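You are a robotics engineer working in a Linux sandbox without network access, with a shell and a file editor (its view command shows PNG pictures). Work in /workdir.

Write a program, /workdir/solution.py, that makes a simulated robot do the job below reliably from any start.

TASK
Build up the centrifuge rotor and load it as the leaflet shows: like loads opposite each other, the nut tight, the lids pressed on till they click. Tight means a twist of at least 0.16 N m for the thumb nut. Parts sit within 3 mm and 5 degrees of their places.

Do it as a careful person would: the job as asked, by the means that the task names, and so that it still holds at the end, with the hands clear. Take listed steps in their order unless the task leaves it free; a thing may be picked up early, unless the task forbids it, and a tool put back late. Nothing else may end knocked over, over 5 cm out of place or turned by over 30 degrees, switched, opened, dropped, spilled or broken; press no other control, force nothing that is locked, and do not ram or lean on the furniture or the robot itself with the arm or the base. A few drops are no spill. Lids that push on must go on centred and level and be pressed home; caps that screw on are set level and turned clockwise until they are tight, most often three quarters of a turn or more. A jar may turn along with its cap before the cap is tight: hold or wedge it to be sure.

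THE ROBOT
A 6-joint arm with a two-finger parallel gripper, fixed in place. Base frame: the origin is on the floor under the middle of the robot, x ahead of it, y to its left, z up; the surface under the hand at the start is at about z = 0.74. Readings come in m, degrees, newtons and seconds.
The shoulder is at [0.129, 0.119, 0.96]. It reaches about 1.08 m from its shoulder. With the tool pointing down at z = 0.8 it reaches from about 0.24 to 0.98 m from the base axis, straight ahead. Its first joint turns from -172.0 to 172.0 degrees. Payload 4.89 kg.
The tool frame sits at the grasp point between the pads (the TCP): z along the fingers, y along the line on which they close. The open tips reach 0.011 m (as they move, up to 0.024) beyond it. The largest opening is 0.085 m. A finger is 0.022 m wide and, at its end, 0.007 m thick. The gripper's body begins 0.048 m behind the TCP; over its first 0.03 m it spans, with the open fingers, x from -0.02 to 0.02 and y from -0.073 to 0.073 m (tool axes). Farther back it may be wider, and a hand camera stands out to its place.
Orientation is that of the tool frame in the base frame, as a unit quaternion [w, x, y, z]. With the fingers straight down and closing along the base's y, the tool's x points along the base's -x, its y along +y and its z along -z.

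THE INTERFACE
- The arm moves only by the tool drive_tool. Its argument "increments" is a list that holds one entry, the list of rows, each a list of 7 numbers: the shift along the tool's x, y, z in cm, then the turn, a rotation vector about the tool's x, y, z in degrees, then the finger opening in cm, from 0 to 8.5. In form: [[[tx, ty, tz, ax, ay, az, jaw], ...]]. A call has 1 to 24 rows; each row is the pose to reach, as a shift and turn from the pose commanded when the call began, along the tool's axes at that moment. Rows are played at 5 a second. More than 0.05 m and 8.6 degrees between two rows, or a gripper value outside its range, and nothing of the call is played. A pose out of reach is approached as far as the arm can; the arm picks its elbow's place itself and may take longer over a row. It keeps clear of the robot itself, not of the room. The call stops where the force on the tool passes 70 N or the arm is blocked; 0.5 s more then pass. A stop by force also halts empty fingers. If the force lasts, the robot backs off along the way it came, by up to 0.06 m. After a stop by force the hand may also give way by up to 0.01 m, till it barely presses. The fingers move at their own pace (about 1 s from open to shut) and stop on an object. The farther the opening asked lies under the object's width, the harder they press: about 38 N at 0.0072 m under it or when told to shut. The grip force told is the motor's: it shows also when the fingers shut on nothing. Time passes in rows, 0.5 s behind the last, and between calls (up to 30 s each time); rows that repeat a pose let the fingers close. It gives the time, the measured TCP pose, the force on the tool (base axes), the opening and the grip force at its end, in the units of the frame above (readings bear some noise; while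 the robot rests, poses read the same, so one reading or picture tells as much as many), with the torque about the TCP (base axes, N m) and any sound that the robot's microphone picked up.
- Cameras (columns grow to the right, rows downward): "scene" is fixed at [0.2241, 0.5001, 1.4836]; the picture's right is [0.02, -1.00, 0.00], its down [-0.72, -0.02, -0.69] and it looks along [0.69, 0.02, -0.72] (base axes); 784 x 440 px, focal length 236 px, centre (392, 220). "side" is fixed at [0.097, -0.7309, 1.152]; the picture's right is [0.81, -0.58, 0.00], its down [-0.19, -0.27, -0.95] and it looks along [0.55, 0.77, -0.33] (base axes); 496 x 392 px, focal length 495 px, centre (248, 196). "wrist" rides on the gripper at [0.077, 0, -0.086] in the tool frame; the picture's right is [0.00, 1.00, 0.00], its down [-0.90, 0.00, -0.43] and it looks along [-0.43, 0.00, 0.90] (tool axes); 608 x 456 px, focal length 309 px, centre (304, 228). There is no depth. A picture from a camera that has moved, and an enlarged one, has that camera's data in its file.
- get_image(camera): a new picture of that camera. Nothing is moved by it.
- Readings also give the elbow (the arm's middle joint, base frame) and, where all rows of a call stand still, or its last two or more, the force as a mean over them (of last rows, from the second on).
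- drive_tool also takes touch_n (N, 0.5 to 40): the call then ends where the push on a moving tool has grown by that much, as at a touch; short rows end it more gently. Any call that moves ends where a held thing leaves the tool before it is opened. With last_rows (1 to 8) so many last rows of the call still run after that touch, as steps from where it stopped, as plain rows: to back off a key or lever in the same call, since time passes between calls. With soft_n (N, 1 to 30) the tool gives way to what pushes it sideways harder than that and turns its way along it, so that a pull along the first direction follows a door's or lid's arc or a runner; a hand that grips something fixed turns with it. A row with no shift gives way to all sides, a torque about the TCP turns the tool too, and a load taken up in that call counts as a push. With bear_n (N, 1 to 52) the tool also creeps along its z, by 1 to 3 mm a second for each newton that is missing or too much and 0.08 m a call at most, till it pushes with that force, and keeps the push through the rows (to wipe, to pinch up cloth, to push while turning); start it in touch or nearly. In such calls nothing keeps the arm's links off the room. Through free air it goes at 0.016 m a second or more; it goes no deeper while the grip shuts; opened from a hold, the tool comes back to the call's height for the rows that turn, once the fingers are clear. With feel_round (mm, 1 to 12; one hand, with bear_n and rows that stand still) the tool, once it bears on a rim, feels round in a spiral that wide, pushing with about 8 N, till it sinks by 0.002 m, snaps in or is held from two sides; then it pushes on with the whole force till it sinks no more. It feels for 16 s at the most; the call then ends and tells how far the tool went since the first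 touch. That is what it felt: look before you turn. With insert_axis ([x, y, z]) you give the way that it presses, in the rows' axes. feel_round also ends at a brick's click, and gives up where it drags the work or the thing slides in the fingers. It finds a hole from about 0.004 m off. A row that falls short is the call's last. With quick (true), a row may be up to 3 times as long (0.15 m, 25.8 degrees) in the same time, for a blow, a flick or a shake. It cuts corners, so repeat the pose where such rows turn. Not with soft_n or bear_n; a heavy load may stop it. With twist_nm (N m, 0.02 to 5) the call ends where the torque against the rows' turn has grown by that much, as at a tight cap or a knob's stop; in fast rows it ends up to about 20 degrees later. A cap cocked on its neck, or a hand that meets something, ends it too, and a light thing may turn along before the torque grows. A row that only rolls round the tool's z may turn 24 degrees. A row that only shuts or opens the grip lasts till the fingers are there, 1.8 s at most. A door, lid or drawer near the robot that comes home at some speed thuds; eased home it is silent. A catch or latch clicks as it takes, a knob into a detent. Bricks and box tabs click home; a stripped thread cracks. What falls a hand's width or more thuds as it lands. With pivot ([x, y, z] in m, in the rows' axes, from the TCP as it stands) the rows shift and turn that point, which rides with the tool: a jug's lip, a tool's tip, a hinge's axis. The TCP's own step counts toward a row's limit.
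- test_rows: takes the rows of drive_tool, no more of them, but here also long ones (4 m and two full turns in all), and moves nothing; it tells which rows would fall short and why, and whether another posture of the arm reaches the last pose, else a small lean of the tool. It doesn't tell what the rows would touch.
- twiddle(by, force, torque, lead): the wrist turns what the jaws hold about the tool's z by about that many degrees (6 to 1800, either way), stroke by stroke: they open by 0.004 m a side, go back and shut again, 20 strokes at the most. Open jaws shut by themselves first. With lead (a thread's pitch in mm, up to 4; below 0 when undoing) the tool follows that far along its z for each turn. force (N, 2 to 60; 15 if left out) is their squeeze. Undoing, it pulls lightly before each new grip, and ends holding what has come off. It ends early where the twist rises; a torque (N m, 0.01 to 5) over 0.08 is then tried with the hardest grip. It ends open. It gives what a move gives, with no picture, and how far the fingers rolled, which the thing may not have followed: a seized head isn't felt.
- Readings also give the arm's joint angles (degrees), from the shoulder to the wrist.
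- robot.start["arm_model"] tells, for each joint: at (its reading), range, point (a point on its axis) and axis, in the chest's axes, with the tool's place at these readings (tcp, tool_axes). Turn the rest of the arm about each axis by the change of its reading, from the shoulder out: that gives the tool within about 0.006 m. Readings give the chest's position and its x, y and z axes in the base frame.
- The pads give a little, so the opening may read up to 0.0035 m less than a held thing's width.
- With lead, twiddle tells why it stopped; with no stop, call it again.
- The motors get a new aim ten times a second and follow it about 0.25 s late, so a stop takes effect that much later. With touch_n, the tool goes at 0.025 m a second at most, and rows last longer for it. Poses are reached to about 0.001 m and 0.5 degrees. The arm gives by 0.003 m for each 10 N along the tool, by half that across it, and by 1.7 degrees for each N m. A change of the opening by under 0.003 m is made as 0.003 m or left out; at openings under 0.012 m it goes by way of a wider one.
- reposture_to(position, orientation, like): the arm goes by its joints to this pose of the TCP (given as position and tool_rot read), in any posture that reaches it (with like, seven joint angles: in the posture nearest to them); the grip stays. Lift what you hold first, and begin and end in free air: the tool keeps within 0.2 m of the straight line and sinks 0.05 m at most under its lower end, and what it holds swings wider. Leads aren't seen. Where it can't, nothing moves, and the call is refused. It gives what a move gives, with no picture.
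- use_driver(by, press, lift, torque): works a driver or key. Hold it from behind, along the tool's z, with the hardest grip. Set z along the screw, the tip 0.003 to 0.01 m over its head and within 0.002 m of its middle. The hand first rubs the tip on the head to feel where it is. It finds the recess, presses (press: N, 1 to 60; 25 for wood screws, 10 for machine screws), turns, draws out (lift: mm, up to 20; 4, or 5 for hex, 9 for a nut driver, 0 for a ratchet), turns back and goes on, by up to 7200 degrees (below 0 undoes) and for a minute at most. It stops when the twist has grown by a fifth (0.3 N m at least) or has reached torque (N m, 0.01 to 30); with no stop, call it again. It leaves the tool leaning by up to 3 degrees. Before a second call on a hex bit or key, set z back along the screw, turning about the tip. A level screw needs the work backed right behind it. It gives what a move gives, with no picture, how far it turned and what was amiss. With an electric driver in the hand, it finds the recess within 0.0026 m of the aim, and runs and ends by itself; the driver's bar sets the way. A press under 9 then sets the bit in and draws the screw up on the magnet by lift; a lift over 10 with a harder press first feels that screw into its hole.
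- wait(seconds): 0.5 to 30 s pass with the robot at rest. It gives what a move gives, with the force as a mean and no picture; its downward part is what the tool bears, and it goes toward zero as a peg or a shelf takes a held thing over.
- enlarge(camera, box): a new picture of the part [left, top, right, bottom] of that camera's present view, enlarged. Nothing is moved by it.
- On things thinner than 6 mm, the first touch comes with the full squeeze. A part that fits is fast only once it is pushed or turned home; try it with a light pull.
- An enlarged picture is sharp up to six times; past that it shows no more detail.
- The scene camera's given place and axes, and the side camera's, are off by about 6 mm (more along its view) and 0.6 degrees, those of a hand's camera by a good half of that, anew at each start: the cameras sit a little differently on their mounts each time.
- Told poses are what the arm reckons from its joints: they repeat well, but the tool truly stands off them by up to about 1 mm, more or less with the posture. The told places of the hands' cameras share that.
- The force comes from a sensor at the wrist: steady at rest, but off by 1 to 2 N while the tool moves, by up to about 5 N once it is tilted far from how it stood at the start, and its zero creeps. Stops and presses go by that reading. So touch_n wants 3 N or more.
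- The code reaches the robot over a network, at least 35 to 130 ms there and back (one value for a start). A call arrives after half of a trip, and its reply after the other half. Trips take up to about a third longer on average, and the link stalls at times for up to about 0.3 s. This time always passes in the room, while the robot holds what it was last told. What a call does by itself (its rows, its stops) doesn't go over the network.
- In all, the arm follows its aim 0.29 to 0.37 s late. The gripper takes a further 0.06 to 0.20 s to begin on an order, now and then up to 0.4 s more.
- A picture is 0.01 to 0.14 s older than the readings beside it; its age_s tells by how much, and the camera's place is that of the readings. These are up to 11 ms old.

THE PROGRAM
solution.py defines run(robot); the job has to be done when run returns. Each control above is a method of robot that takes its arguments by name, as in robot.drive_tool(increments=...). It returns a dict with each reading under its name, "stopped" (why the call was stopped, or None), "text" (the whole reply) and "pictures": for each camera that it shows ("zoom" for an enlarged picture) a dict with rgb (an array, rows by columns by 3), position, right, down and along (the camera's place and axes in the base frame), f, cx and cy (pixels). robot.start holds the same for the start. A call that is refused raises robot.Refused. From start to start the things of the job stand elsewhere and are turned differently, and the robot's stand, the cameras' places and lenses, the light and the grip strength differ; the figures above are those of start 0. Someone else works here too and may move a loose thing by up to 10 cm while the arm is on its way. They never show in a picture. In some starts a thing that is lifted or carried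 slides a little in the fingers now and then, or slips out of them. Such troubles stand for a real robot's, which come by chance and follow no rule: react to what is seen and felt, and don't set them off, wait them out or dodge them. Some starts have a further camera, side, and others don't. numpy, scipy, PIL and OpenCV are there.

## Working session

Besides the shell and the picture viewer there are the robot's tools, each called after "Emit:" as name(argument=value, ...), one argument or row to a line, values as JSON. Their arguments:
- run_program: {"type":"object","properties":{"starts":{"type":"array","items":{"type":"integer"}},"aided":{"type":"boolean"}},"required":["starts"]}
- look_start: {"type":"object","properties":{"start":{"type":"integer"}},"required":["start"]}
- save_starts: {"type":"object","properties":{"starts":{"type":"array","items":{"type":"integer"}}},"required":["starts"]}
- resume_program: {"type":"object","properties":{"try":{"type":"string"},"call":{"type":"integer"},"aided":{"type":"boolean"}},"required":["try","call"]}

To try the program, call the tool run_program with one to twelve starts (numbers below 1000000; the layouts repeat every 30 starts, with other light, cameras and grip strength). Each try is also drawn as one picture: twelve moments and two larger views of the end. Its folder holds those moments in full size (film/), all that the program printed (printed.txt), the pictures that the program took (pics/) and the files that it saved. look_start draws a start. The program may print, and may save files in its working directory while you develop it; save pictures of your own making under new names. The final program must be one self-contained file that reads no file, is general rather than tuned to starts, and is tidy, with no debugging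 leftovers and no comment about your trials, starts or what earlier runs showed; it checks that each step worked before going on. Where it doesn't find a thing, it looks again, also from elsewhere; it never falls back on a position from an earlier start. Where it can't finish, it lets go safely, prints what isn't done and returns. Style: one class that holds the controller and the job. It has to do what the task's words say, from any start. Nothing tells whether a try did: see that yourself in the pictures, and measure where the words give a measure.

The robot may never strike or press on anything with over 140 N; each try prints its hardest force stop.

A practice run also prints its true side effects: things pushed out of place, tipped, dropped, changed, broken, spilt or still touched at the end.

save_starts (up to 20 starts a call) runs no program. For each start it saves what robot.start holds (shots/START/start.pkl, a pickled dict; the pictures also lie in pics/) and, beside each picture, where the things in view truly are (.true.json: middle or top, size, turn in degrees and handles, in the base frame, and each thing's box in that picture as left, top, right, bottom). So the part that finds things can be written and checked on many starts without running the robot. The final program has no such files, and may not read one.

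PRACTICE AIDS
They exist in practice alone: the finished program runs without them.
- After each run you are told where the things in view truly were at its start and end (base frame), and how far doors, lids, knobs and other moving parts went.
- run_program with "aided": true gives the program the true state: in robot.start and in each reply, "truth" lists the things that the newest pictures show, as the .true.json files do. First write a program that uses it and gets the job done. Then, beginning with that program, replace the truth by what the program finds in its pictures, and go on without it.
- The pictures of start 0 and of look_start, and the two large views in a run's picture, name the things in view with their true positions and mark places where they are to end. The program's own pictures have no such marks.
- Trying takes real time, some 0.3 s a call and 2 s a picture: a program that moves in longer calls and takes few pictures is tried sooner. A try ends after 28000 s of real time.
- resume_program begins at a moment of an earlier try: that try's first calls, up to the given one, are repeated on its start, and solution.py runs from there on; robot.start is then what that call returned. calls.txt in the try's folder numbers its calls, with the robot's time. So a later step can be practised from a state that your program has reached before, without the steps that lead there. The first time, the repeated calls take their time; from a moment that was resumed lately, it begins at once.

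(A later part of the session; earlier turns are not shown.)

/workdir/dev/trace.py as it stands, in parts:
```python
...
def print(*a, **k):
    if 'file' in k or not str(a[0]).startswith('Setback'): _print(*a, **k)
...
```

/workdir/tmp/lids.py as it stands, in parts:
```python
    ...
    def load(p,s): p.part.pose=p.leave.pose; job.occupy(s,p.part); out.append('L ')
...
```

View /workdir/tmp/m.png

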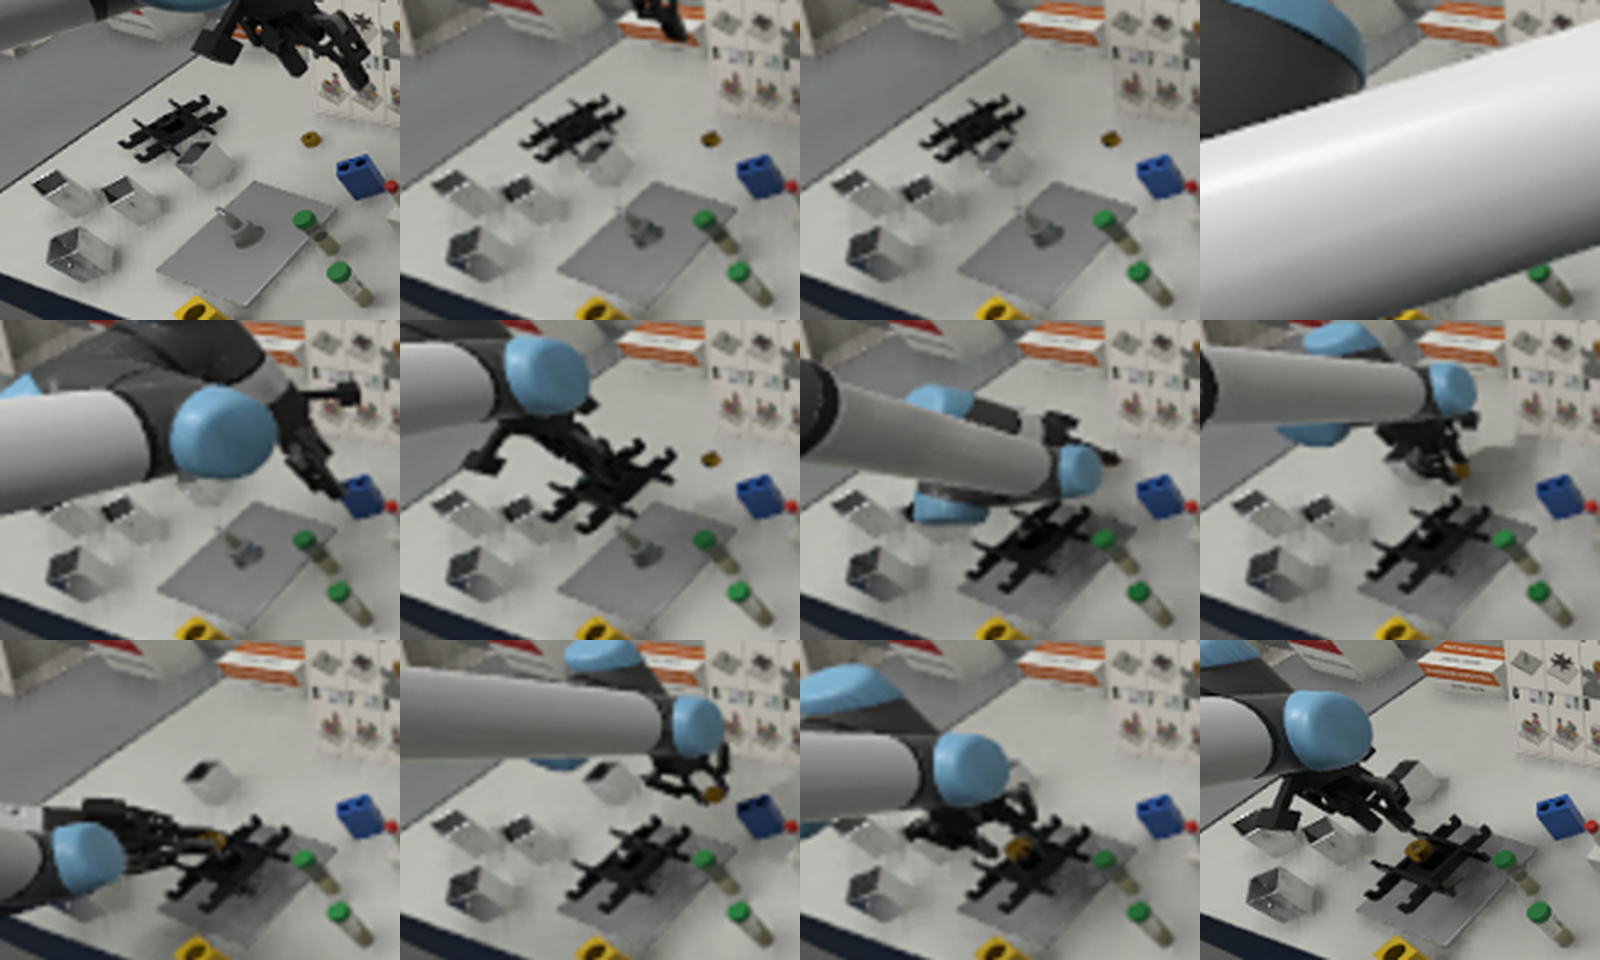

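```bash
cd /workdir; ls runs/031_start116/pics | sed -n 1,200p | tr '\n' ' '; python3 - <<'E'
import pickle,numpy as np
r=pickle.load(open('runs/031_start116/rec.pkl','rb'))
print(type(r), len(r))
if isinstance(r,dict): print(r.keys())
else: print(type(r[0]), r[0].keys() if isinstance(r[0],dict) else len(r[0]))
E
```

```text
000_scene.json 000_scene.png 000_side.json 000_side.png 000_wrist.json 000_wrist.png 004_wrist.json 004_wrist.png 006_wrist.json 006_wrist.png 008_wrist.json 008_wrist.png 010_wrist.json 010_wrist.png 013_wrist.json 013_wrist.png 015_wrist.json 015_wrist.png 017_wrist.json 017_wrist.png 019_wrist.json 019_wrist.png 022_wrist.json 022_wrist.png 024_wrist.json 024_wrist.png 026_wrist.json 026_wrist.png 028_wrist.json 028_wrist.png 031_wrist.json 031_wrist.png 033_wrist.json 033_wrist.png 035_wrist.json 035_wrist.png 037_wrist.json 037_wrist.png 040_wrist.json 040_wrist.png 042_wrist.json 042_wrist.png 044_wrist.json 044_wrist.png 047_wrist.json 047_wrist.png 049_wrist.json 049_wrist.png 051_wrist.json 051_wrist.png 054_wrist.json 054_wrist.png 056_wrist.json 056_wrist.png 058_wrist.json 058_wrist.png 061_wrist.json 061_wrist.png 063_wrist.json 063_wrist.png 065_wrist.json 065_wrist.png 069_wrist.json 069_wrist.png 073_wrist.json 073_wrist.png 076_wrist.json 076_wrist.png 080_wrist.json 080_wrist.png 085_wrist.json 085_wrist.png 087_zoom.json 087_zoom.png 095_zoom.json 095_zoom.png 096_zoom.json 096_zoom.png 100_zoom.json 100_zoom.png 107_zoom.json 107_zoom.png 111_wrist.json 111_wrist.png 113_zoom.json 113_zoom.png 121_zoom.json 121_zoom.png 128_zoom.json 128_zoom.png 133_wrist.json 133_wrist.png 135_zoom.json 135_zoom.png 142_zoom.json 142_zoom.png 149_zoom.json 149_zoom.png 152_wrist.json 152_wrist.png 154_zoom.json 154_zoom.png 162_zoom.json 162_zoom.png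 163_zoom.json 163_zoom.png 168_zoom.json 168_zoom.png 174_zoom.json 174_zoom.png 181_zoom.json 181_zoom.png 186_wrist.json 186_wrist.png 188_zoom.json 188_zoom.png 196_zoom.json 196_zoom.png 202_zoom.json 202_zoom.png 206_wrist.json 206_wrist.png 208_zoom.json 208_zoom.png 216_zoom.json 216_zoom.png 217_zoom.json 217_zoom.png 221_zoom.json 221_zoom.png 227_zoom.json 227_zoom.png 239_zoom.json 239_zoom.png <class 'dict'> 7
dict_keys(['replies', 'fits', 'views', 'revise', 'roomkey', 'room', 'start'])
```

```bash
cd /workdir; cat dev/trace.py; cat dev/p4_arm.py
```

```text
# ================================================================ DEV HARNESS
import pickle, time, traceback, os, json, random
_T0 = time.time(); _LOG = open('log.txt', 'w', buffering=1); _REC = dict(replies=[], fits=[], views=[], revise=[]); _DEPTH = [0]; _NPIC = [0]; _NCALL = [0]
_CFG = json.load(open('/workdir/tmp/cfg.json')) if os.path.exists('/workdir/tmp/cfg.json') else {}
def _say(*a): print('%4d %4d' % (time.time() - _T0, _NCALL[0]), ' ' * _DEPTH[0], *a, file=_LOG)
def _p(T): return '[%.1f %.1f %.1f|%.0f t%.1f]' % (*(T[:3, 3] * 1e3 - [0, 0, 740]), heading(T[:, 0]), np.degrees(np.arccos(np.clip(T[2, 2], -1, 1))))
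def _d(A, B):
    six = as_six(inverse(A) @ B); return '(%.1f %.1f %.1f|%.1f %.1f %.1f)' % (*six[:3] * 1e3, *np.degrees(six[3:]))
class _Stop(BaseException): pass
class _Robot:
    def __init__(s, r): s.r = r; s.start = r.start; s.Refused = r.Refused; s.clock = 0
    def __getattr__(s, name):
        def call(**kw):
            _NCALL[0] += 1
            try: r = getattr(s.r, name)(**kw)
            except s.Refused as e:
                _say('REFUSED', name, str(e)[:200]); _REC['replies'].append((name, kw, 'refused')); raise
            if name in ('get_image', 'enlarge'): _NPIC[0] += 1
            s.clock = r.get('clock', s.clock)
            _REC['replies'].append((name, kw, {k: ({c: {a: b for a, b in p.items() if a != 'rgb'} for c, p in v.items()} if k == 'pictures' else v) for k, v in r.items()}))
            extra = {k: v for k, v in r.items() if k in ('heard', 'would fall short', 'fingers rolled') or k.startswith('out of')}
            if name in ('drive_tool', 'twiddle') and (r['stopped'] or extra):
                _say('.', name[:5], *[v for k, v in kw.items() if k != 'increments'], 'z %.1f' % (r['position'][2] * 1e3 - 740), r['force'], r['wrist_torque'], r['grip_width'], (r['stopped'] or '').replace('the force on the tool', 'F')[:60 if 'force on' not in (r['stopped'] or '') else 20], str(extra or '')[:150])
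            elif extra: _say('.', name, str(extra)[:150])
            return r
        return call
def _trace(name, before=None, after=None):
    f = getattr(RotorJob, name)
    def g(self, *a, **k):
        pre = before(self, *a, **k) if before else None
        if isinstance(pre, str): _say(name, pre)
        _DEPTH[0] += 1
        try: r = f(self, *a, **k)
        except Exception as e:
            if not getattr(e, 'said', 0): _say('!!', name, e if isinstance(e, RuntimeError) else 'BUG ' + traceback.format_exc(), 'clock', self.robot.clock); e.said = 1
            raise
        finally: _DEPTH[0] -= 1
        if after:
            t = after(self, r, pre, *a, **k)
            if t: _say(name, '->', t)
        return r
    setattr(RotorJob, name, g)
_best_fit = best_fit; _LAST = []
def best_fit(kind, starts, views, others, prior, frame=None):
    r = _best_fit(kind, starts, views, others, prior, frame)
    _REC['fits'].append(dict(call=_NCALL[0], kind=kind.name, pose=r[1], score=r[0], start=starts[0][1], prior=prior, frame=frame, views=[v.n for v in views], hiders=others))
    _LAST[:] = [(r, starts[0][1], frame)]; return r
def _pic(self, r, pre, *a):
    r.n = _NPIC[0] - 1; _REC['views'].append(dict(n=r.n, tool=r.tool, f=r.f, centre=r.centre, width=self.width, white=r.white, mount=self.mount, call=_NCALL[0], held=self.held and self.held.kind.name))
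def _confirm(self, r, pre, thing, views, prior):
    if not _LAST: return prior is not ON_TABLE and '%s UNSEEN' % thing.kind.name
    if prior is not ON_TABLE or r < .45: return '%s q%.2f %s %s #%d' % (thing.kind.name, r, _p(_LAST[0][0][1]), _d(_LAST[0][1], _LAST[0][0][1]), len(_REC['fits']) - 1)
def _grip(self, r, pre):
    (q, B), A, F = _LAST[0]
    return 'q%.2f %s foot %s #%d' % (q, _d(np.eye(4), inverse(F) @ B @ inverse(A) @ F), (F[:3, :3].T @ (B[:3, 3] - A[:3, 3]) * 1e3).round(1), len(_REC['fits']) - 1)
def _things(self, *a, **k): return ' '.join('%s%s' % (t.kind.name[:3], _p(t.pose)) for t in self.things if not t.seated) + ' missing ' + str([k.name for k in KINDS if self.missing(k)])
class _P(pickle.Pickler):
    def persistent_id(s, o):
        for k in KINDS:
            if o is k: return k.name
class _U(pickle.Unpickler):
    def persistent_load(s, n): return next(k for k in KINDS if k.name == n)
def _state(self): return {k: (v if k != 'first' else dict(v, rgb=np.broadcast_to(np.uint8(0), v['rgb'].shape)[..., :0])) for k, v in vars(self).items() if k not in ('robot', 'room', 'clutter')}
def _snap(self, tag):
    os.makedirs('snap', exist_ok=True); key = float(self.room.sum()), self.clutter is None or len(self.clutter)
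    if _REC.get('roomkey') != key: _REC['roomkey'] = key; _REC['room'] = 'room%d.npy' % _NCALL[0]; np.save('snap/' + _REC['room'], self.room.astype(np.float16)); np.save('snap/c' + _REC['room'], np.zeros((0, 3)) if self.clutter is None else self.clutter.astype(np.float32))
    _P(open('snap/%s%d.pkl' % (tag, _NCALL[0]), 'wb')).dump((_state(self), _REC['room']))
def _advance(self, seat):
    _snap(self, 'a')
    if time.time() - _T0 > _CFG.get('limit', 3000): raise _Stop('time limit')
    if _CFG.get('until') and seat.kind.name == _CFG['until']: raise _Stop('until')
    return '======== %s %d clock %s' % (seat.kind.name, [s is seat for s in self.seats].index(True), self.robot.clock)
def _revise(self, views, low, high, *rounds):
    _snap(self, 'r'); _REC['revise'].append(dict(call=_NCALL[0], views=[v.n for v in views], low=low, high=high, ways=[(w.__name__, l) for w, l in rounds], white=[v.white for v in views]))
_trace('picture', None, _pic)
_trace('confirm', lambda s, t, v, p: _LAST.clear(), _confirm)
_trace('measure_grip', None, _grip)
_trace('revise', _revise, lambda s, *a: s.ground is None and _things(s) or 'missing %s' % [k.name for k in KINDS if s.missing(k)])
_FOUND = []
_trace('candidates', None, lambda s, r, *a: _FOUND.extend(r))
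_trace('add', None, lambda s, r, pre, k, p: s.ground is not None and k.name + _p(p) + ''.join(' q%.2f r%.2f' % (f.share, f.rating) for f in _FOUND if f.pose is p))
_trace('survey', lambda s: '')
_trace('search', lambda s, p: str(p.round(3)))
_trace('calibrate', None, lambda s, *a: '%s %s' % ((s.mount[:3, 3] * 1e3).round(2), _d(s.told_mount, s.mount)))
_trace('advance', _advance)
_trace('occupy', None, lambda s, r, pre, seat, part: r and 'seat err ' + _d(s.place_of(seat) @ turn('z', 0 if not part.kind.period else part.kind.period * round(heading((inverse(s.place_of(seat)) @ part.pose)[:, 0]) / part.kind.period)), part.pose))
_trace('plan', None, lambda s, r, *a: 'none' if not r else 'cost %.1f (hold %.1f w%d take %.1f o%d lean %d leave %.1f o%d lean %d) %s' % (r.cost, r.hold.cost, r.hold.width, r.take.cost, r.take.opening * 1e3, lean_of(r.take.tool), r.leave.cost, r.leave.opening * 1e3, lean_of(r.leave.tool), _p(r.part.pose)))
_trace('take', None, lambda s, *a: 'width %.1f clock %s' % (s.width * 1e3, s.robot.clock))
_trace('insert', None, lambda s, r, pre, plan, seat, off: '%s left %.1f' % (r, 1e3 * (s.held.pose[2, 3] - s.place_of(seat)[2, 3])))
_trace('tighten', None, lambda s, r, pre, seat: 'q%.2f %s' % (_LAST[0][0][0], _p(seat.part.pose)))
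for _n in ('set_down', 'travel', 'look_at', 'load', 'fetch', 'shove'): _trace(_n)
_print = print
def print(*a, **k):
    if 'file' in k or not str(a[0]).startswith('Setback'): _print(*a, **k)
def run(robot):
    wrapped = _Robot(robot)
    try:
        for folder, call, until in _CFG.get('resumes', []):
            state = _U(open('/workdir/runs/%s/snap/a%d.pkl' % (folder, call), 'rb')).load()[0]
            if np.linalg.norm(state['tool'][:3, 3] - robot.start['position']) < 0.003: _CFG.update(resume=[folder, call], until=until)
        if _CFG.get('resume'):
            folder, call = _CFG['resume']; _NCALL[0] = call
            state, room = _U(open('/workdir/runs/%s/snap/a%d.pkl' % (folder, call), 'rb')).load()
            job = RotorJob.__new__(RotorJob); job.blocked = []; job.searched = None; job.shoved = np.zeros(3); vars(job).update(state); job.robot = wrapped
            job.room = np.load('/workdir/runs/%s/snap/%s' % (folder, room)).astype(float)
            _c = '/workdir/runs/%s/snap/c%s' % (folder, room); job.clutter = np.load(_c).astype(float) if os.path.exists(_c) else np.repeat(np.argwhere(job.room == 0) * ROOM_CELL + ROOM_LOW, 4, 0)
        else: job = RotorJob(wrapped)
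        if _CFG.get('hook'): exec(open(_CFG['hook']).read(), globals()); hook(job)
        job.work()
    except _Stop as e: _say('STOP', e); print('STOP', e)
    except Exception: _say(traceback.format_exc()); print(traceback.format_exc()[-100:])
    finally:
        import resource; _say('END clock %s cpu %.0f rss %d MB' % (wrapped.clock, time.process_time(), resource.getrusage(0).ru_maxrss / 1024))
        _REC['start'] = robot.start; pickle.dump(_REC, open('rec.pkl', 'wb'))


# ---------------------------------------------------------------- the arm and its hand

def hand_at(x, y, z, yaw, lean=0.0):
    """The tool pointing down, turned by yaw and leaning about its closing axis."""
    return shift(x, y, z) @ turn('z', yaw) @ turn('y', 180 + lean)


def measure_arm(start):
    """The link lengths and joint ranges, from the arm's own model."""
    model = start['arm_model']
    base, shoulder, _, elbow, wrist, knuckle, flange = np.array(model['point'])
    side, reach, spin = np.array(model['axis'])[[1, 5, 6]]
    centre = knuckle + reach * ((flange - knuckle) @ reach)
    return Record(foot=base + start['chest position'], side=(knuckle - base) @ side,
                  upper=np.linalg.norm(np.cross(elbow - shoulder, side)),
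                  fore=np.linalg.norm(np.cross(wrist - elbow, side)),
                  wrist=np.linalg.norm(centre - knuckle), hand=(model['tcp'] - centre) @ spin,
                  limits=np.delete(np.array(model['range']), 2, axis=0))


def joints_for(arm, tool):
    """The six joint angles (degrees) for a tool pose, elbow up; None if it is out of reach."""
    centre = tool[:3, 3] - arm.hand * tool[:3, 2] - arm.foot
    radius = np.hypot(*centre[:2])
    if radius < arm.side + 0.05:
        return None
    swing = np.arctan2(centre[1], centre[0]) - np.arcsin(arm.side / radius)
    out = np.array([np.cos(swing), np.sin(swing), 0.0])
    side = np.array([-out[1], out[0], 0.0])
    link = unit(np.cross(tool[:3, 2], side))
    wrist = centre - arm.wrist * link
    span = np.array([wrist @ out, wrist[2]])
    bend = (span @ span - arm.upper ** 2 - arm.fore ** 2) / (2 * arm.upper * arm.fore)
    if abs(bend) > 1:
        return None
    bend = np.arccos(bend)
    lift = np.arctan2(*span) - np.arctan2(arm.fore * np.sin(bend), arm.upper + arm.fore * np.cos(bend))
    return np.degrees([swing, lift, bend, lift + bend + np.arctan2(link[2], link @ out),
                       np.arccos(np.clip(tool[:3, 2] @ side, -1, 1)),
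                       np.arctan2(link @ tool[:3, 1], -link @ tool[:3, 0])])


def posture(arm, angles):
    """The tool pose at these joint angles, and the chain of points from elbow to wrist."""
    swing, lift, bend, tip, tilt, spin = np.radians(angles)
    out = np.array([np.cos(swing), np.sin(swing), 0.0])
    side = np.array([-out[1], out[0], 0.0])
    link = np.cos(tip - lift - bend) * out + np.sin(tip - lift - bend) * UP
    elbow = arm.foot + arm.upper * (np.sin(lift) * out + np.cos(lift) * UP)
    wrist = elbow + arm.fore * (np.sin(lift + bend) * out + np.cos(lift + bend) * UP)
    centre = wrist + arm.side * side + arm.wrist * link
    z = np.cos(tilt) * side + np.sin(tilt) * np.cross(side, link)
    x = -np.cos(spin) * link - np.sin(spin) * np.cross(z, link)
    tool = shift(*centre + arm.hand * z)
    tool[:3, :3] = np.c_[x, np.cross(z, x), z]
    return tool, np.array([elbow, wrist, wrist + arm.side * side, centre])


def rows_between(start, goal, step=0.045):
    """How many rows it takes from one pose to another, with at most step (m) and 8 degrees to a row."""
    six = as_six(inverse(start) @ goal)
    return max(np.linalg.norm(six[:3]) / step, np.degrees(np.linalg.norm(six[3:])) / 8)


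def line(start, goal, step=0.045):
    six, count = as_six(inverse(start) @ goal), int(rows_between(start, goal, step)) + 1
    return [start @ nudge(six * k / count) for k in range(1, count + 1)]


def arc(arm, start, goal):
    """The poses of the way on which all joints turn evenly."""
    ends = joints_for(arm, start), joints_for(arm, goal)
    way = [posture(arm, angles)[0] for angles in np.linspace(*ends, 9)]
    count = 8 * max(map(rows_between, way, way[1:]))
    return [posture(arm, angles)[0] for angles in np.linspace(*ends, int(count) + 2)[1:]]


def lean_of(tool):
    return np.degrees(np.arccos(np.clip(-tool[2, 2], -1, 1)))


def tip_reach(width):
    """How far the finger tips reach beyond the tool's origin at this opening."""
    return np.sqrt(0.0565 ** 2 - (width / 2 - 0.005) ** 2) - 0.0314


def hand_blocks(width):
    """The hand in the tool frame: pads first, then links, palm, body and camera."""
    h, t = width / 2 / MM, tip_reach(width) / MM
    finger = [(11, (h, h + 6.5), (t - 37.5, t)), (7.5, (h + 6.5, h + 13.5), (t - 45, t - 6)),
              (14, (h, h + 32), (t - 60, t - 38)), (19.5, (20, 61 + 12 * h / 42.5), (-95, t - 55))]
    return [block(*sizes, turn('z', a)) for sizes in finger for a in (0, 180)] + [
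        block(20, 42, (-100, -48)), block(36, 36, (-220, -97)),
        block((-57, -33), 15, (-122, -78)), block((62, 100), 13, (-118, -78))]


@functools.lru_cache(None)
def hand_points(millimetres):
    """Points all over the hand at this opening."""
    points = []
    for pose, half in hand_blocks(millimetres * MM):
        spacing = 0.007 if half.min() < 0.03 else 0.016
        grid = np.array(list(itertools.product(*[np.linspace(-1, 1, int(2 * h / spacing) + 2) for h in half])))
        points.append(carry(pose, grid[np.abs(grid).max(1) == 1] * half))
    return np.vstack(points)


@functools.lru_cache(None)
def holds_for(name):
    """The ways to hold a kind of part: the tool's pose in the part's frame, widths and a cost."""
    kind, holds = next(kind for kind in KINDS if kind.name == name), []
    for rank, (closing, width, heights) in enumerate(kind.grips):
        for (order, height), lean, bite in itertools.product(enumerate(heights), range(-165, 181, 15), (8, 4, 0)):
            tool = (hand_at(0, 0, height * MM, closing - 90, lean) @ shift(z=bite * MM - tip_reach(width * MM)))
            openings = [opening for opening in (round(width) + extra for extra in (18, 11, 7))
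                        if gap(carry(tool, hand_points(opening)), kind.hull) > 1.0 * MM
                        and gap(carry(tool @ shift(z=-0.02), hand_points(opening)), kind.hull) > 1.0 * MM]
            snug = gap(carry(tool, hand_points(round(width))), kind.hull) > -0.8 * MM
            if openings and snug and kind.height / MM - height + bite >= 4.5:
                holds.append(Record(tool=tool, width=round(width), openings=openings,
                                    cost=1.5 * rank + 0.5 * order + (8 - bite) / 4))
    return holds
```

```bash
cd /workdir; sed -n 1,420p dev/p6_job.py
```

```text
# ---------------------------------------------------------------- the job

CRUISE = TABLE + 0.145                     # nothing of the hand or its load travels lower
SIGHT = turn('y', -11)[:3, 2]              # the middle of what the fingers leave free in the picture
ROOM_LOW, ROOM_CELL, ROOM_SIZE = np.array([-0.2, -1.1, TABLE]), 0.01, (160, 220, 60)
REACHABLE = (-0.1, -0.95), (1.3, 1.05)


class RotorJob:
    """Builds up and loads the rotor. A step that goes wrong raises RuntimeError and is tried anew."""

    def __init__(self, robot):
        self.robot = robot
        self.arm = measure_arm(robot.start)
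        self.seats, self.things, self.held, self.sounds = empty_seats(), [], None, ''
        self.note(robot.start)
        self.aim, self.jaw = self.tool, WIDEST
        self.first = robot.start['pictures']['wrist']
        self.mount = self.told_mount = inverse(self.tool) @ camera_pose(self.first)
        self.cast = np.ones(3)
        self.room, self.clutter = np.ones(ROOM_SIZE), None
        self.ground = None                 # the outline of the table's part on which things were found
        self.mishap = None                 # a place at which things may no longer be as known
        self.searched = None               # the last such place
        self.spurned = []                  # holds that failed
        self.blocked = []                  # tool poses at which the arm got stuck
        self.refuted = []                  # things that were not as thought
        self.shoved = np.zeros(3)          # the last way in which a part was slid
        self.sweeps = self.setbacks = 0

    # ------------------------------------------------------------ moving

    def note(self, reply):
        w, x, y, z = reply['tool_rot']
        self.tool = shift(*reply['position'])
        self.tool[:3, :3] = Rotation.from_quat([x, y, z, w]).as_matrix()
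        self.width = reply['grip_width']
        self.sounds += str(reply.get('heard', ''))
        if self.held:
            self.held.pose = self.tool @ self.held.grip
        return reply

    def rows(self, poses):
        rows, last = [], np.zeros(3)
        for pose in poses:
            six = as_six(inverse(self.aim) @ pose)
            last = min(six[3:], six[3:] - 2 * np.pi * unit(six[3:]), key=lambda way: np.linalg.norm(way - last))
            rows.append(np.r_[100 * six[:3], np.degrees(last), 100 * self.jaw].tolist())
        return [rows]

    def drive(self, poses, **stops):
        """Plays the poses; tells whether one of the stops that were asked for ended the move."""
        for first in range(0, len(poses), 21):
            before, chunk = self.aim, poses[first:first + 21]
            reply = self.note(self.robot.drive_tool(increments=self.rows(chunk), **stops))
            astray = rows_between(self.tool, chunk[-1], 0.016) > 0.25
            self.aim = self.tool if reply['stopped'] or astray else chunk[-1]
            if self.held and (self.width < self.held.width - 4 * MM or 'left the tool' in str(reply['stopped'])):
                part, self.held = self.held, None
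                self.lose(part, 'slipped out of the fingers')
            if reply['stopped'] and stops:
                return True
            if reply['stopped'] or any(key.startswith('out of reach') for key in reply):
                self.retrace([before] + chunk)
                raise RuntimeError('the arm did not get there')
        return False

    def retrace(self, way):
        """Goes back to the beginning of a way on which the arm got stuck."""
        self.aim = self.tool
        self.blocked.append(self.tool)
        passed = way[:max(1, np.argmin([rows_between(pose, self.tool) for pose in way]))]
        self.note(self.robot.drive_tool(increments=self.rows(line(self.aim, passed[-1]) + passed[-2::-1])))
        self.aim = self.tool

    def close_in(self, goal, touch, step=0.004):
        """Moves the tool from where it truly stands to the goal, but stops at a touch."""
        goal = goal @ inverse(self.tool) @ self.aim
        step = max(step, rows_between(self.aim, goal, 1e-3) * 1e-3 / 20)
        return self.drive(line(self.aim, goal, step), touch_n=touch)

    def set_jaw(self, opening):
        self.jaw = min(opening, WIDEST)
        self.drive([self.aim] * 2)

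    def back_off(self, opening):
        """Opens the fingers and draws them back along their length."""
        self.set_jaw(opening)
        away = self.aim @ shift(z=-0.055)
        self.drive(line(self.aim, away, 0.015) + [away])

    def outline(self):
        """Points on the hand and on what it holds, in the tool frame."""
        points = hand_points(round(self.width / MM))
        return np.vstack([points, skin(self.held.kind, self.held.grip)]) if self.held else points

    def raised(self, tool, outline):
        return shift(z=max(0, CRUISE - carry(tool, outline)[:, 2].min())) @ tool

    def free_room(self, points):
        """How far the nearest of the points is from whatever stands about that is no part."""
        cells = ((points - ROOM_LOW) / ROOM_CELL).T
        return ndimage.map_coordinates(self.room, cells, order=1, mode='nearest').min()

    def slack(self, angles):
        """How far the joints are from the ends of their ranges."""
        return min((angles - self.arm.limits[:, 0]).min(), (self.arm.limits[:, 1] - angles).min())

    def headroom(self, tool, outline):
        """The room left around hand and forearm at this pose; None where the arm can't take it."""
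        angles = joints_for(self.arm, tool)
        if angles is None or self.slack(angles) < 0:
            return None
        chain = posture(self.arm, angles)[1]
        links = np.vstack([np.linspace(a, b, n) for a, b, n in zip(chain, chain[1:], (9, 4, 3))])
        return min(self.free_room(carry(tool, outline)), self.free_room(links) - 0.06,
                   links[:, 2].min() - 0.06 - TABLE, gap(links, hulls(self.others()), 0.16) - 0.06)

    def route(self, start, goal):
        """Poses from one raised pose to another that keep clear of tall things."""
        outline, best = self.outline()[::3], (-np.inf, None)
        for radius, rise in itertools.product((2.0, 0.6, 0.45), (0, 0.04, 0.1, 0.17)):
            stops = [start, goal]
            if (radius, rise) != (2.0, 0):
                outward = [(pose[:3, 3] - self.arm.foot) * [1, 1, 0] for pose in stops]
                stops[1:1] = [shift(*rise * UP - unit(out) * max(0, np.linalg.norm(out) - radius)) @ pose
                              for pose, out in zip(stops, outward)]
            if any(self.headroom(pose, outline) is None for pose in stops):
                continue
            way = [pose for a, b in zip(stops, stops[1:]) for pose in arc(self.arm, a, b) + [b]]
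            room = min(min(self.headroom(pose, outline) or 0, carry(pose, outline)[:, 2].min() - CRUISE + 0.04)
                       for pose in way)
            if room > best[0] + 0.003:
                best = room, way
            if room > 0.03:
                break
        if best[0] < 0.003:
            raise RuntimeError('there is no free way for the arm')
        return best[1]

    def rise(self, more=0.0):
        """The poses that lift the hand straight up to where it may travel."""
        return line(self.aim, shift(z=more) @ self.raised(self.aim, self.outline()))

    def travel(self, goal):
        """Goes up and over to the goal, which lies high enough."""
        way = self.rise()
        self.drive(way + way[-1:] * (len(way) > 1) + self.route(way[-1], goal))

    def playable(self, poses):
        """Whether the robot itself finds nothing against passing through these poses."""
        way, last = [], self.aim
        for pose in poses:
            steps = arc(self.arm, last, pose)
            way += steps[::-len(steps) // 3][::-1]
            last = pose
        try:
            return 'would fall short' not in self.robot.test_rows(increments=self.rows(way))
        except self.robot.Refused:
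            return True

    # ------------------------------------------------------------ looking

    def picture(self, points=None):
        """A picture of the hand camera, enlarged around the points if some are given."""
        if points is None:
            shot = self.robot.get_image(camera='wrist')['pictures']['wrist']
        else:
            size = np.array(self.first['rgb'].shape[1::-1])
            lens = Record(pose=self.tool @ self.mount, f=self.first['f'], centre=size / 2)
            pixels = np.clip(project(lens, points)[0], 0, size)
            half = size / 2 * np.clip((1.15 * np.ptp(pixels, axis=0) / size).max() + 0.05, 1 / 6, 1)
            middle = np.clip((pixels.min(0) + pixels.max(0)) / 2, half, size - half)
            box = np.r_[middle - half, middle + half].round().astype(int).tolist()
            shot = self.robot.enlarge(camera='wrist', box=box)['pictures']['zoom']
        tool = camera_pose(shot) @ inverse(self.told_mount)
        tool[:3, 3] = self.tool[:3, 3]
        self.tool = tool
        if self.held:
            self.held.pose = tool @ self.held.grip
        return Record(rgb=shot['rgb'], f=shot['f'], centre=np.array([shot['cx'], shot['cy']]), tool=tool,
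                      pose=tool @ self.mount, hand=placed(hand_blocks(self.width)[:-3], tool), made={},
                      white=self.cast * max(np.percentile(shot['rgb'][::4, ::4].mean(2), 92), 30))

    def close_up(self, thing):
        return self.picture(skin(thing.kind, thing.pose))

    def facing(self, point, yaw, lean, distance):
        """The tool pose that puts a point in the middle of the free part of the picture."""
        tool = hand_at(0, 0, 0, heading(point - self.arm.foot) + yaw, lean)
        tool[:3, 3] = point - tool[:3, :3] @ (self.mount[:3, 3] + distance * SIGHT)
        return tool

    def look_at(self, point, yaw, lean, distance):
        """Turns the camera to a point, as nearly as it can with this yaw from looking outward and this lean."""
        outline = self.outline()
        options = itertools.product((0, -30, 30, -60, 60, -90, 90, 135, -135), (5, -15, -35), (0, 0.06, 0.14))
        for turned, leaning, farther in sorted(options, key=lambda o: abs(o[0]) + 1.5 * abs(o[1] - lean) + 300 * o[2]):
            tool = self.raised(self.facing(point, yaw + turned, leaning, distance + farther), outline)
            if self.strain(tool, outline) < 4 + lean_of(tool) / 15 and self.playable([tool]):
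                return self.travel(tool)
        raise RuntimeError('there is no place to look from')

    def sweep(self):
        """Pairs of pictures over all that the arm can reach: from above, then facing outward."""
        views, spots, other = [], [], self.sweeps % 2
        self.sweeps += 1
        for azimuths, yaw, lean, radius in [(np.linspace(-56, 70, 8 + other), -90, 11, 0.58 - 0.06 * other),
                                            (np.linspace(62, -48, 6 + other), 0, -14, 0.92 - 0.06 * other)]:
            for azimuth in azimuths[::1 if self.tool[1, 3] < 0.08 else -1]:
                point = self.arm.foot * [1, 1, 0] + turn('z', azimuth)[:3, 0] * radius + TABLE * UP
                spots.append(self.facing(point, yaw, lean, 0.49 / np.cos(np.radians(11 - lean))))
        if self.ground is None:
            self.drive(line(self.aim, shift(z=max(0, TABLE + 0.38 - self.aim[2, 3])) @ self.aim))
        else:
            self.travel(spots[0])
        self.jaw = WIDEST
        for spot, side in itertools.product(spots, (-0.025, 0.025)):
            self.drive(arc(self.arm, self.aim, spot @ shift(y=side)) + [spot @ shift(y=side)])
            views.append(self.picture())
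        pixels = np.vstack([view.rgb[::4, ::4].reshape(-1, 3) for view in views])
        white = np.median(pixels[pixels.min(1) >= 0.75 * np.percentile(pixels.min(1), 95)], axis=0)
        self.cast = white / white.mean()
        for view in views:
            view.white = self.cast * view.white.mean()
        return views

    def map_room(self, points):
        """Keeps the distance to whatever the points show, taken as solid down to the table."""
        cells = np.round((points - ROOM_LOW) / ROOM_CELL).astype(int)
        cells, counts = np.unique(cells[((cells >= 0) & (cells < ROOM_SIZE)).all(1)], axis=0, return_counts=True)
        heights = np.zeros(ROOM_SIZE[:2], int)
        np.maximum.at(heights, tuple(cells[counts > 3, :2].T), cells[counts > 3, 2])
        labels = ndimage.label(ndimage.binary_dilation(heights, np.ones((3, 3))))[0]
        heights[np.bincount(labels.ravel(), heights.ravel() > 0)[labels] < 30] = 0
        solid = (np.arange(ROOM_SIZE[2]) <= heights[..., None]) & (heights[..., None] > 0)
        self.room = ndimage.distance_transform_edt(~solid) * ROOM_CELL if solid.any() else np.ones(ROOM_SIZE)

    def survey(self):
        """Finds the loose things and what else stands about; the first time, also the camera's true place."""
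        first, views = self.ground is None, self.sweep()
        pairs = list(zip(views[::2], views[1::2]))
        views = [view for view in views if (view.rgb.min(2) > 0.6 * view.white.min()).mean() > 0.1]
        if first:
            points = np.vstack([raised_points(*pair) for pair in pairs])
            self.map_room(points[points[:, 2] > CRUISE])
            self.calibrate(views)
        self.clutter = np.vstack([raised_points(*pair) for pair in pairs])
        self.revise(views, *REACHABLE, *[(as_laid_out, 0.4)] * first, (lying_flat, 0.28))
        if first:
            self.ground = cv2.convexHull(np.float32([thing.pose[:2, 3] for thing in self.things]))

    def calibrate(self, views):
        """Finds the hand camera's true place by looking at the coloured parts from all round."""
        self.things, patch = [], patch_of(views, *REACHABLE)
        for kind in (BLUE, YELLOW, BOTTLE, TUBE):
            for score, pose in guesses(patch, kind, as_laid_out(kind)[0]):
                if score > 0.4 - 0.02 * self.setbacks and self.missing(kind) and self.footing(kind, pose, 8 * MM) == 1:
                    self.add(kind, fit(kind, pose, views, []))
        marks, near = self.things, []
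        if len(marks) < 3:
            raise RuntimeError('too few parts are in view')
        places = np.array([mark.pose[:3, 3] for mark in marks])
        crowd = np.exp(-dot(places - places[:, None], places - places[:, None]) / 0.12 ** 2).sum(1)
        for yaw in (-135, -45, 45, 135):
            self.look_at(places[crowd.argmax()] + 0.06 * UP, yaw, 5, 0.24)
            near.append(self.picture())
        for _ in range(2):
            self.mount, error = camera_mount(self.mount, views + near, marks)
            for view in views + near:
                view.pose = view.tool @ self.mount
            for mark in marks:
                mark.pose = fit(mark.kind, mark.pose, views, self.hiders(mark))
        if error > 0.002:
            raise RuntimeError('the pictures do not agree with each other')
        self.things = []

    def search(self, point):
        """Looks around a point from all sides for whatever is missing, and then everywhere if need be."""
        self.drive(self.rise())
        self.set_jaw(WIDEST)
        point, views = np.r_[point[:2], TABLE + 0.03], []
        yaws = np.array([-135, -45, 45, 135]) + 25 * (self.setbacks % 3 - 1)
        for yaw in yaws[::1 if wrap(heading(-self.tool[:, 0]) - heading(point - self.arm.foot)) < 0 else -1]:
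            self.look_at(point, yaw, -15, 0.3)
            views.append(self.picture())
        self.revise(views, point[:2] - 0.24, point[:2] + 0.24, (lying_flat, 0.42), (tumbled, 0.3))
        self.mishap = None
        if any(map(self.missing, KINDS)):
            self.survey()

    # ------------------------------------------------------------ keeping track of things

    def others(self, thing=None):
        """The things that stand about, but for this one."""
        return [other for other in self.things if other is not thing and other is not self.held]

    def hiders(self, thing):
        return solids(other for other in self.things if other is not thing)

    def loose(self, kind):
        return [thing for thing in self.things if thing.kind is kind and not thing.seated]

    def missing(self, kind):
        return kind.count - sum(thing.kind is kind for thing in self.things)

    def add(self, kind, pose):
        self.things.append(Record(kind=kind, pose=pose, seated=False, stray=self.ground is not None))

    def lose(self, thing, why):
        """Gives a thing up as missing, to be looked for next."""
        self.things = [other for other in self.things if other is not thing]
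        self.mishap = middle_of(thing.kind, thing.pose)
        raise RuntimeError('the %s %s' % (thing.kind.name, why))

    def base_of(self, seat):
        return seat.on.part if seat.on else next(iter(self.loose(STAND)), None)

    def place_of(self, seat):
        return level(self.base_of(seat).pose) @ seat.pose

    def open_seats(self):
        return [seat for seat in self.seats if not seat.part and self.base_of(seat)]

    def occupy(self, seat, part):
        """Counts the part as seated if it is at the seat."""
        error = inverse(self.place_of(seat)) @ part.pose
        twist = wrap(heading(error[:, 0]), part.kind.period) if part.kind.period else 0
        x, y, z = middle_of(part.kind, error) - [0, 0, part.kind.height / 2]
        if np.hypot(x, y) < 4.5 * MM and abs(z) < 3 * MM and error[2, 2] > np.cos(np.radians(5)) and abs(twist) < 5:
            seat.part, seat.done, part.seated = part, part.kind is not NUT, True
        return part.seated

    def candidates(self, patch, kind, rests):
        """The poses in which the patch may show a thing of this kind that rests in one of the given ways."""
        groups = [list(guesses(patch, kind, rest)) for rest in rests(kind)]
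        if rests is tumbled:
            likely = sorted(itertools.chain(*groups), key=lambda guess: -guess[0])[:3000]
            likely = [(score * self.footing(kind, pose, 12 * MM), pose) for score, pose in likely]
            poses = [pose for score, pose in sorted(likely, key=lambda guess: -guess[0])[:300] if score > 0]
            for seat in [seat for seat in self.open_seats() if seat.kind is kind][:1]:
                poses += stuck_above(seat, self.place_of(seat))
            prior, reaches = AS_TUMBLED, (8, 6, 5, 4, 3, 2, 1.5)
        else:
            groups = [(pose for _, pose in group if self.footing(kind, pose, 8 * MM) > 0.6) for group in groups]
            poses = [pose for group in groups for pose in itertools.islice(group, 2 * self.missing(kind) + 6)]
            prior, reaches = ON_TABLE, (5, 4, 3, 2, 1.5)
        hiders, found = self.hiders(None), []
        for pose in poses + [end_for_end(kind, pose) for pose in poses if abs(pose[2, 2]) < 0.5]:
            pose = fit(kind, pose, patch.views, hiders, prior, reaches=reaches)
            found.append(support(kind, pose, patch.views, hiders, True))
            found[-1].rating *= 0.5 ** self.doubts(kind, pose)
        return found

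    def identify(self, patch, kinds, *rounds):
        """Adds the missing things of these kinds; a round has the ways they may rest and the support asked for."""
        found = []
        for rests, least in rounds:
            for kind in filter(self.missing, kinds):
                found += self.candidates(patch, kind, rests)
            for best in sorted(found, key=lambda entry: -entry.rating):
                if best.share > least and self.missing(best.kind):
                    if best.share * self.footing(best.kind, best.pose, 3 * MM) > least:
                        self.add(best.kind, best.pose)

    def doubts(self, kind, pose):
        """How often a thing that was thought to be at this pose has not been found there."""
        return sum(thing.kind is kind and rows_between(thing.pose, pose, 0.005) < 1 for thing in self.refuted)

    def footing(self, kind, pose, margin):
        """How believable a pose is: less if it is unpropped, jammed into other things, or far from the rest."""
        height, middle = skin(kind, pose)[:, 2].min() - TABLE, middle_of(kind, pose)
        alike = clearance(kind, pose, [thing for thing in self.things if thing.kind.paint == kind.paint])
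        if min(alike, height) < -margin or self.free_room(np.array([[*middle[:2], CRUISE]])) < 0.01:
            return 0.0
        apart = min(alike, clearance(kind, pose, [thing for thing in self.things if thing.kind.paint != kind.paint]))
        flat = height < 0.006 and any(abs(rest[2, :3]) @ abs(pose[2, :3]) > 0.995 for rest in kind.rests)
        far = 0 if self.ground is None else -cv2.pointPolygonTest(self.ground, middle[:2].tolist(), True)
        return np.interp(far, (0.2, 0.6), (1, 0)) * (1 if -margin < apart and (flat or apart < margin) else 0.6)

    def revise(self, views, low, high, *rounds):
        """Brings what is known of the things between two corners in line with the views."""
        patch, rotor = patch_of(views, low, high), self.seats[0].part
        for thing in self.others():
            witness, prior = (rotor, AS_FITTED) if thing.kind is STAND and rotor else (thing, ON_TABLE)
            within = np.all(low < thing.pose[:2, 3]) and np.all(thing.pose[:2, 3] < high)
            if within and not thing.seated and self.confirm(witness, views, prior) < 0.3:
                self.things = self.others(thing)
                if thing.kind is STAND:
                    self.follow(thing, patch)
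        for seat in self.open_seats():
            if self.missing(seat.kind):
                pose = fit(seat.kind, self.place_of(seat), views, self.hiders(None), AS_TUMBLED)
                if support(seat.kind, pose, views, self.hiders(None), True).share > 0.45:
                    self.add(seat.kind, pose)
        self.identify(patch, [STAND, RACK], rounds[0])
        self.identify(patch, KINDS, *rounds)
        for seat in self.open_seats():
            any(self.occupy(seat, part) for part in self.loose(seat.kind) if part.kind is not LID)
        for pose, half in hulls(self.things):
            self.clutter = self.clutter[(np.abs(carry(inverse(pose), self.clutter)) > half + 0.022).any(1)]
        self.map_room(self.clutter)

    def follow(self, stand, patch):
        """Finds the stand anew, and takes along what has been built on it."""
        built = [stand] + [thing for thing in self.things if thing.seated]
        self.things = [thing for thing in self.things if not thing.seated]
        self.identify(patch, [STAND], (as_laid_out, 0.3))
        if not self.missing(STAND):
            found = self.things.pop().pose
            change = found @ turn('z', -90 * round(heading((inverse(stand.pose) @ found)[:, 0]) / 90))
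            change = change @ inverse(stand.pose)
            for thing in built:
                thing.pose = change @ thing.pose
        self.things += built

    def confirm(self, thing, views, prior):
        """Refines a thing's pose, and tells how well the views bear it out (nan if they don't show its place)."""
```

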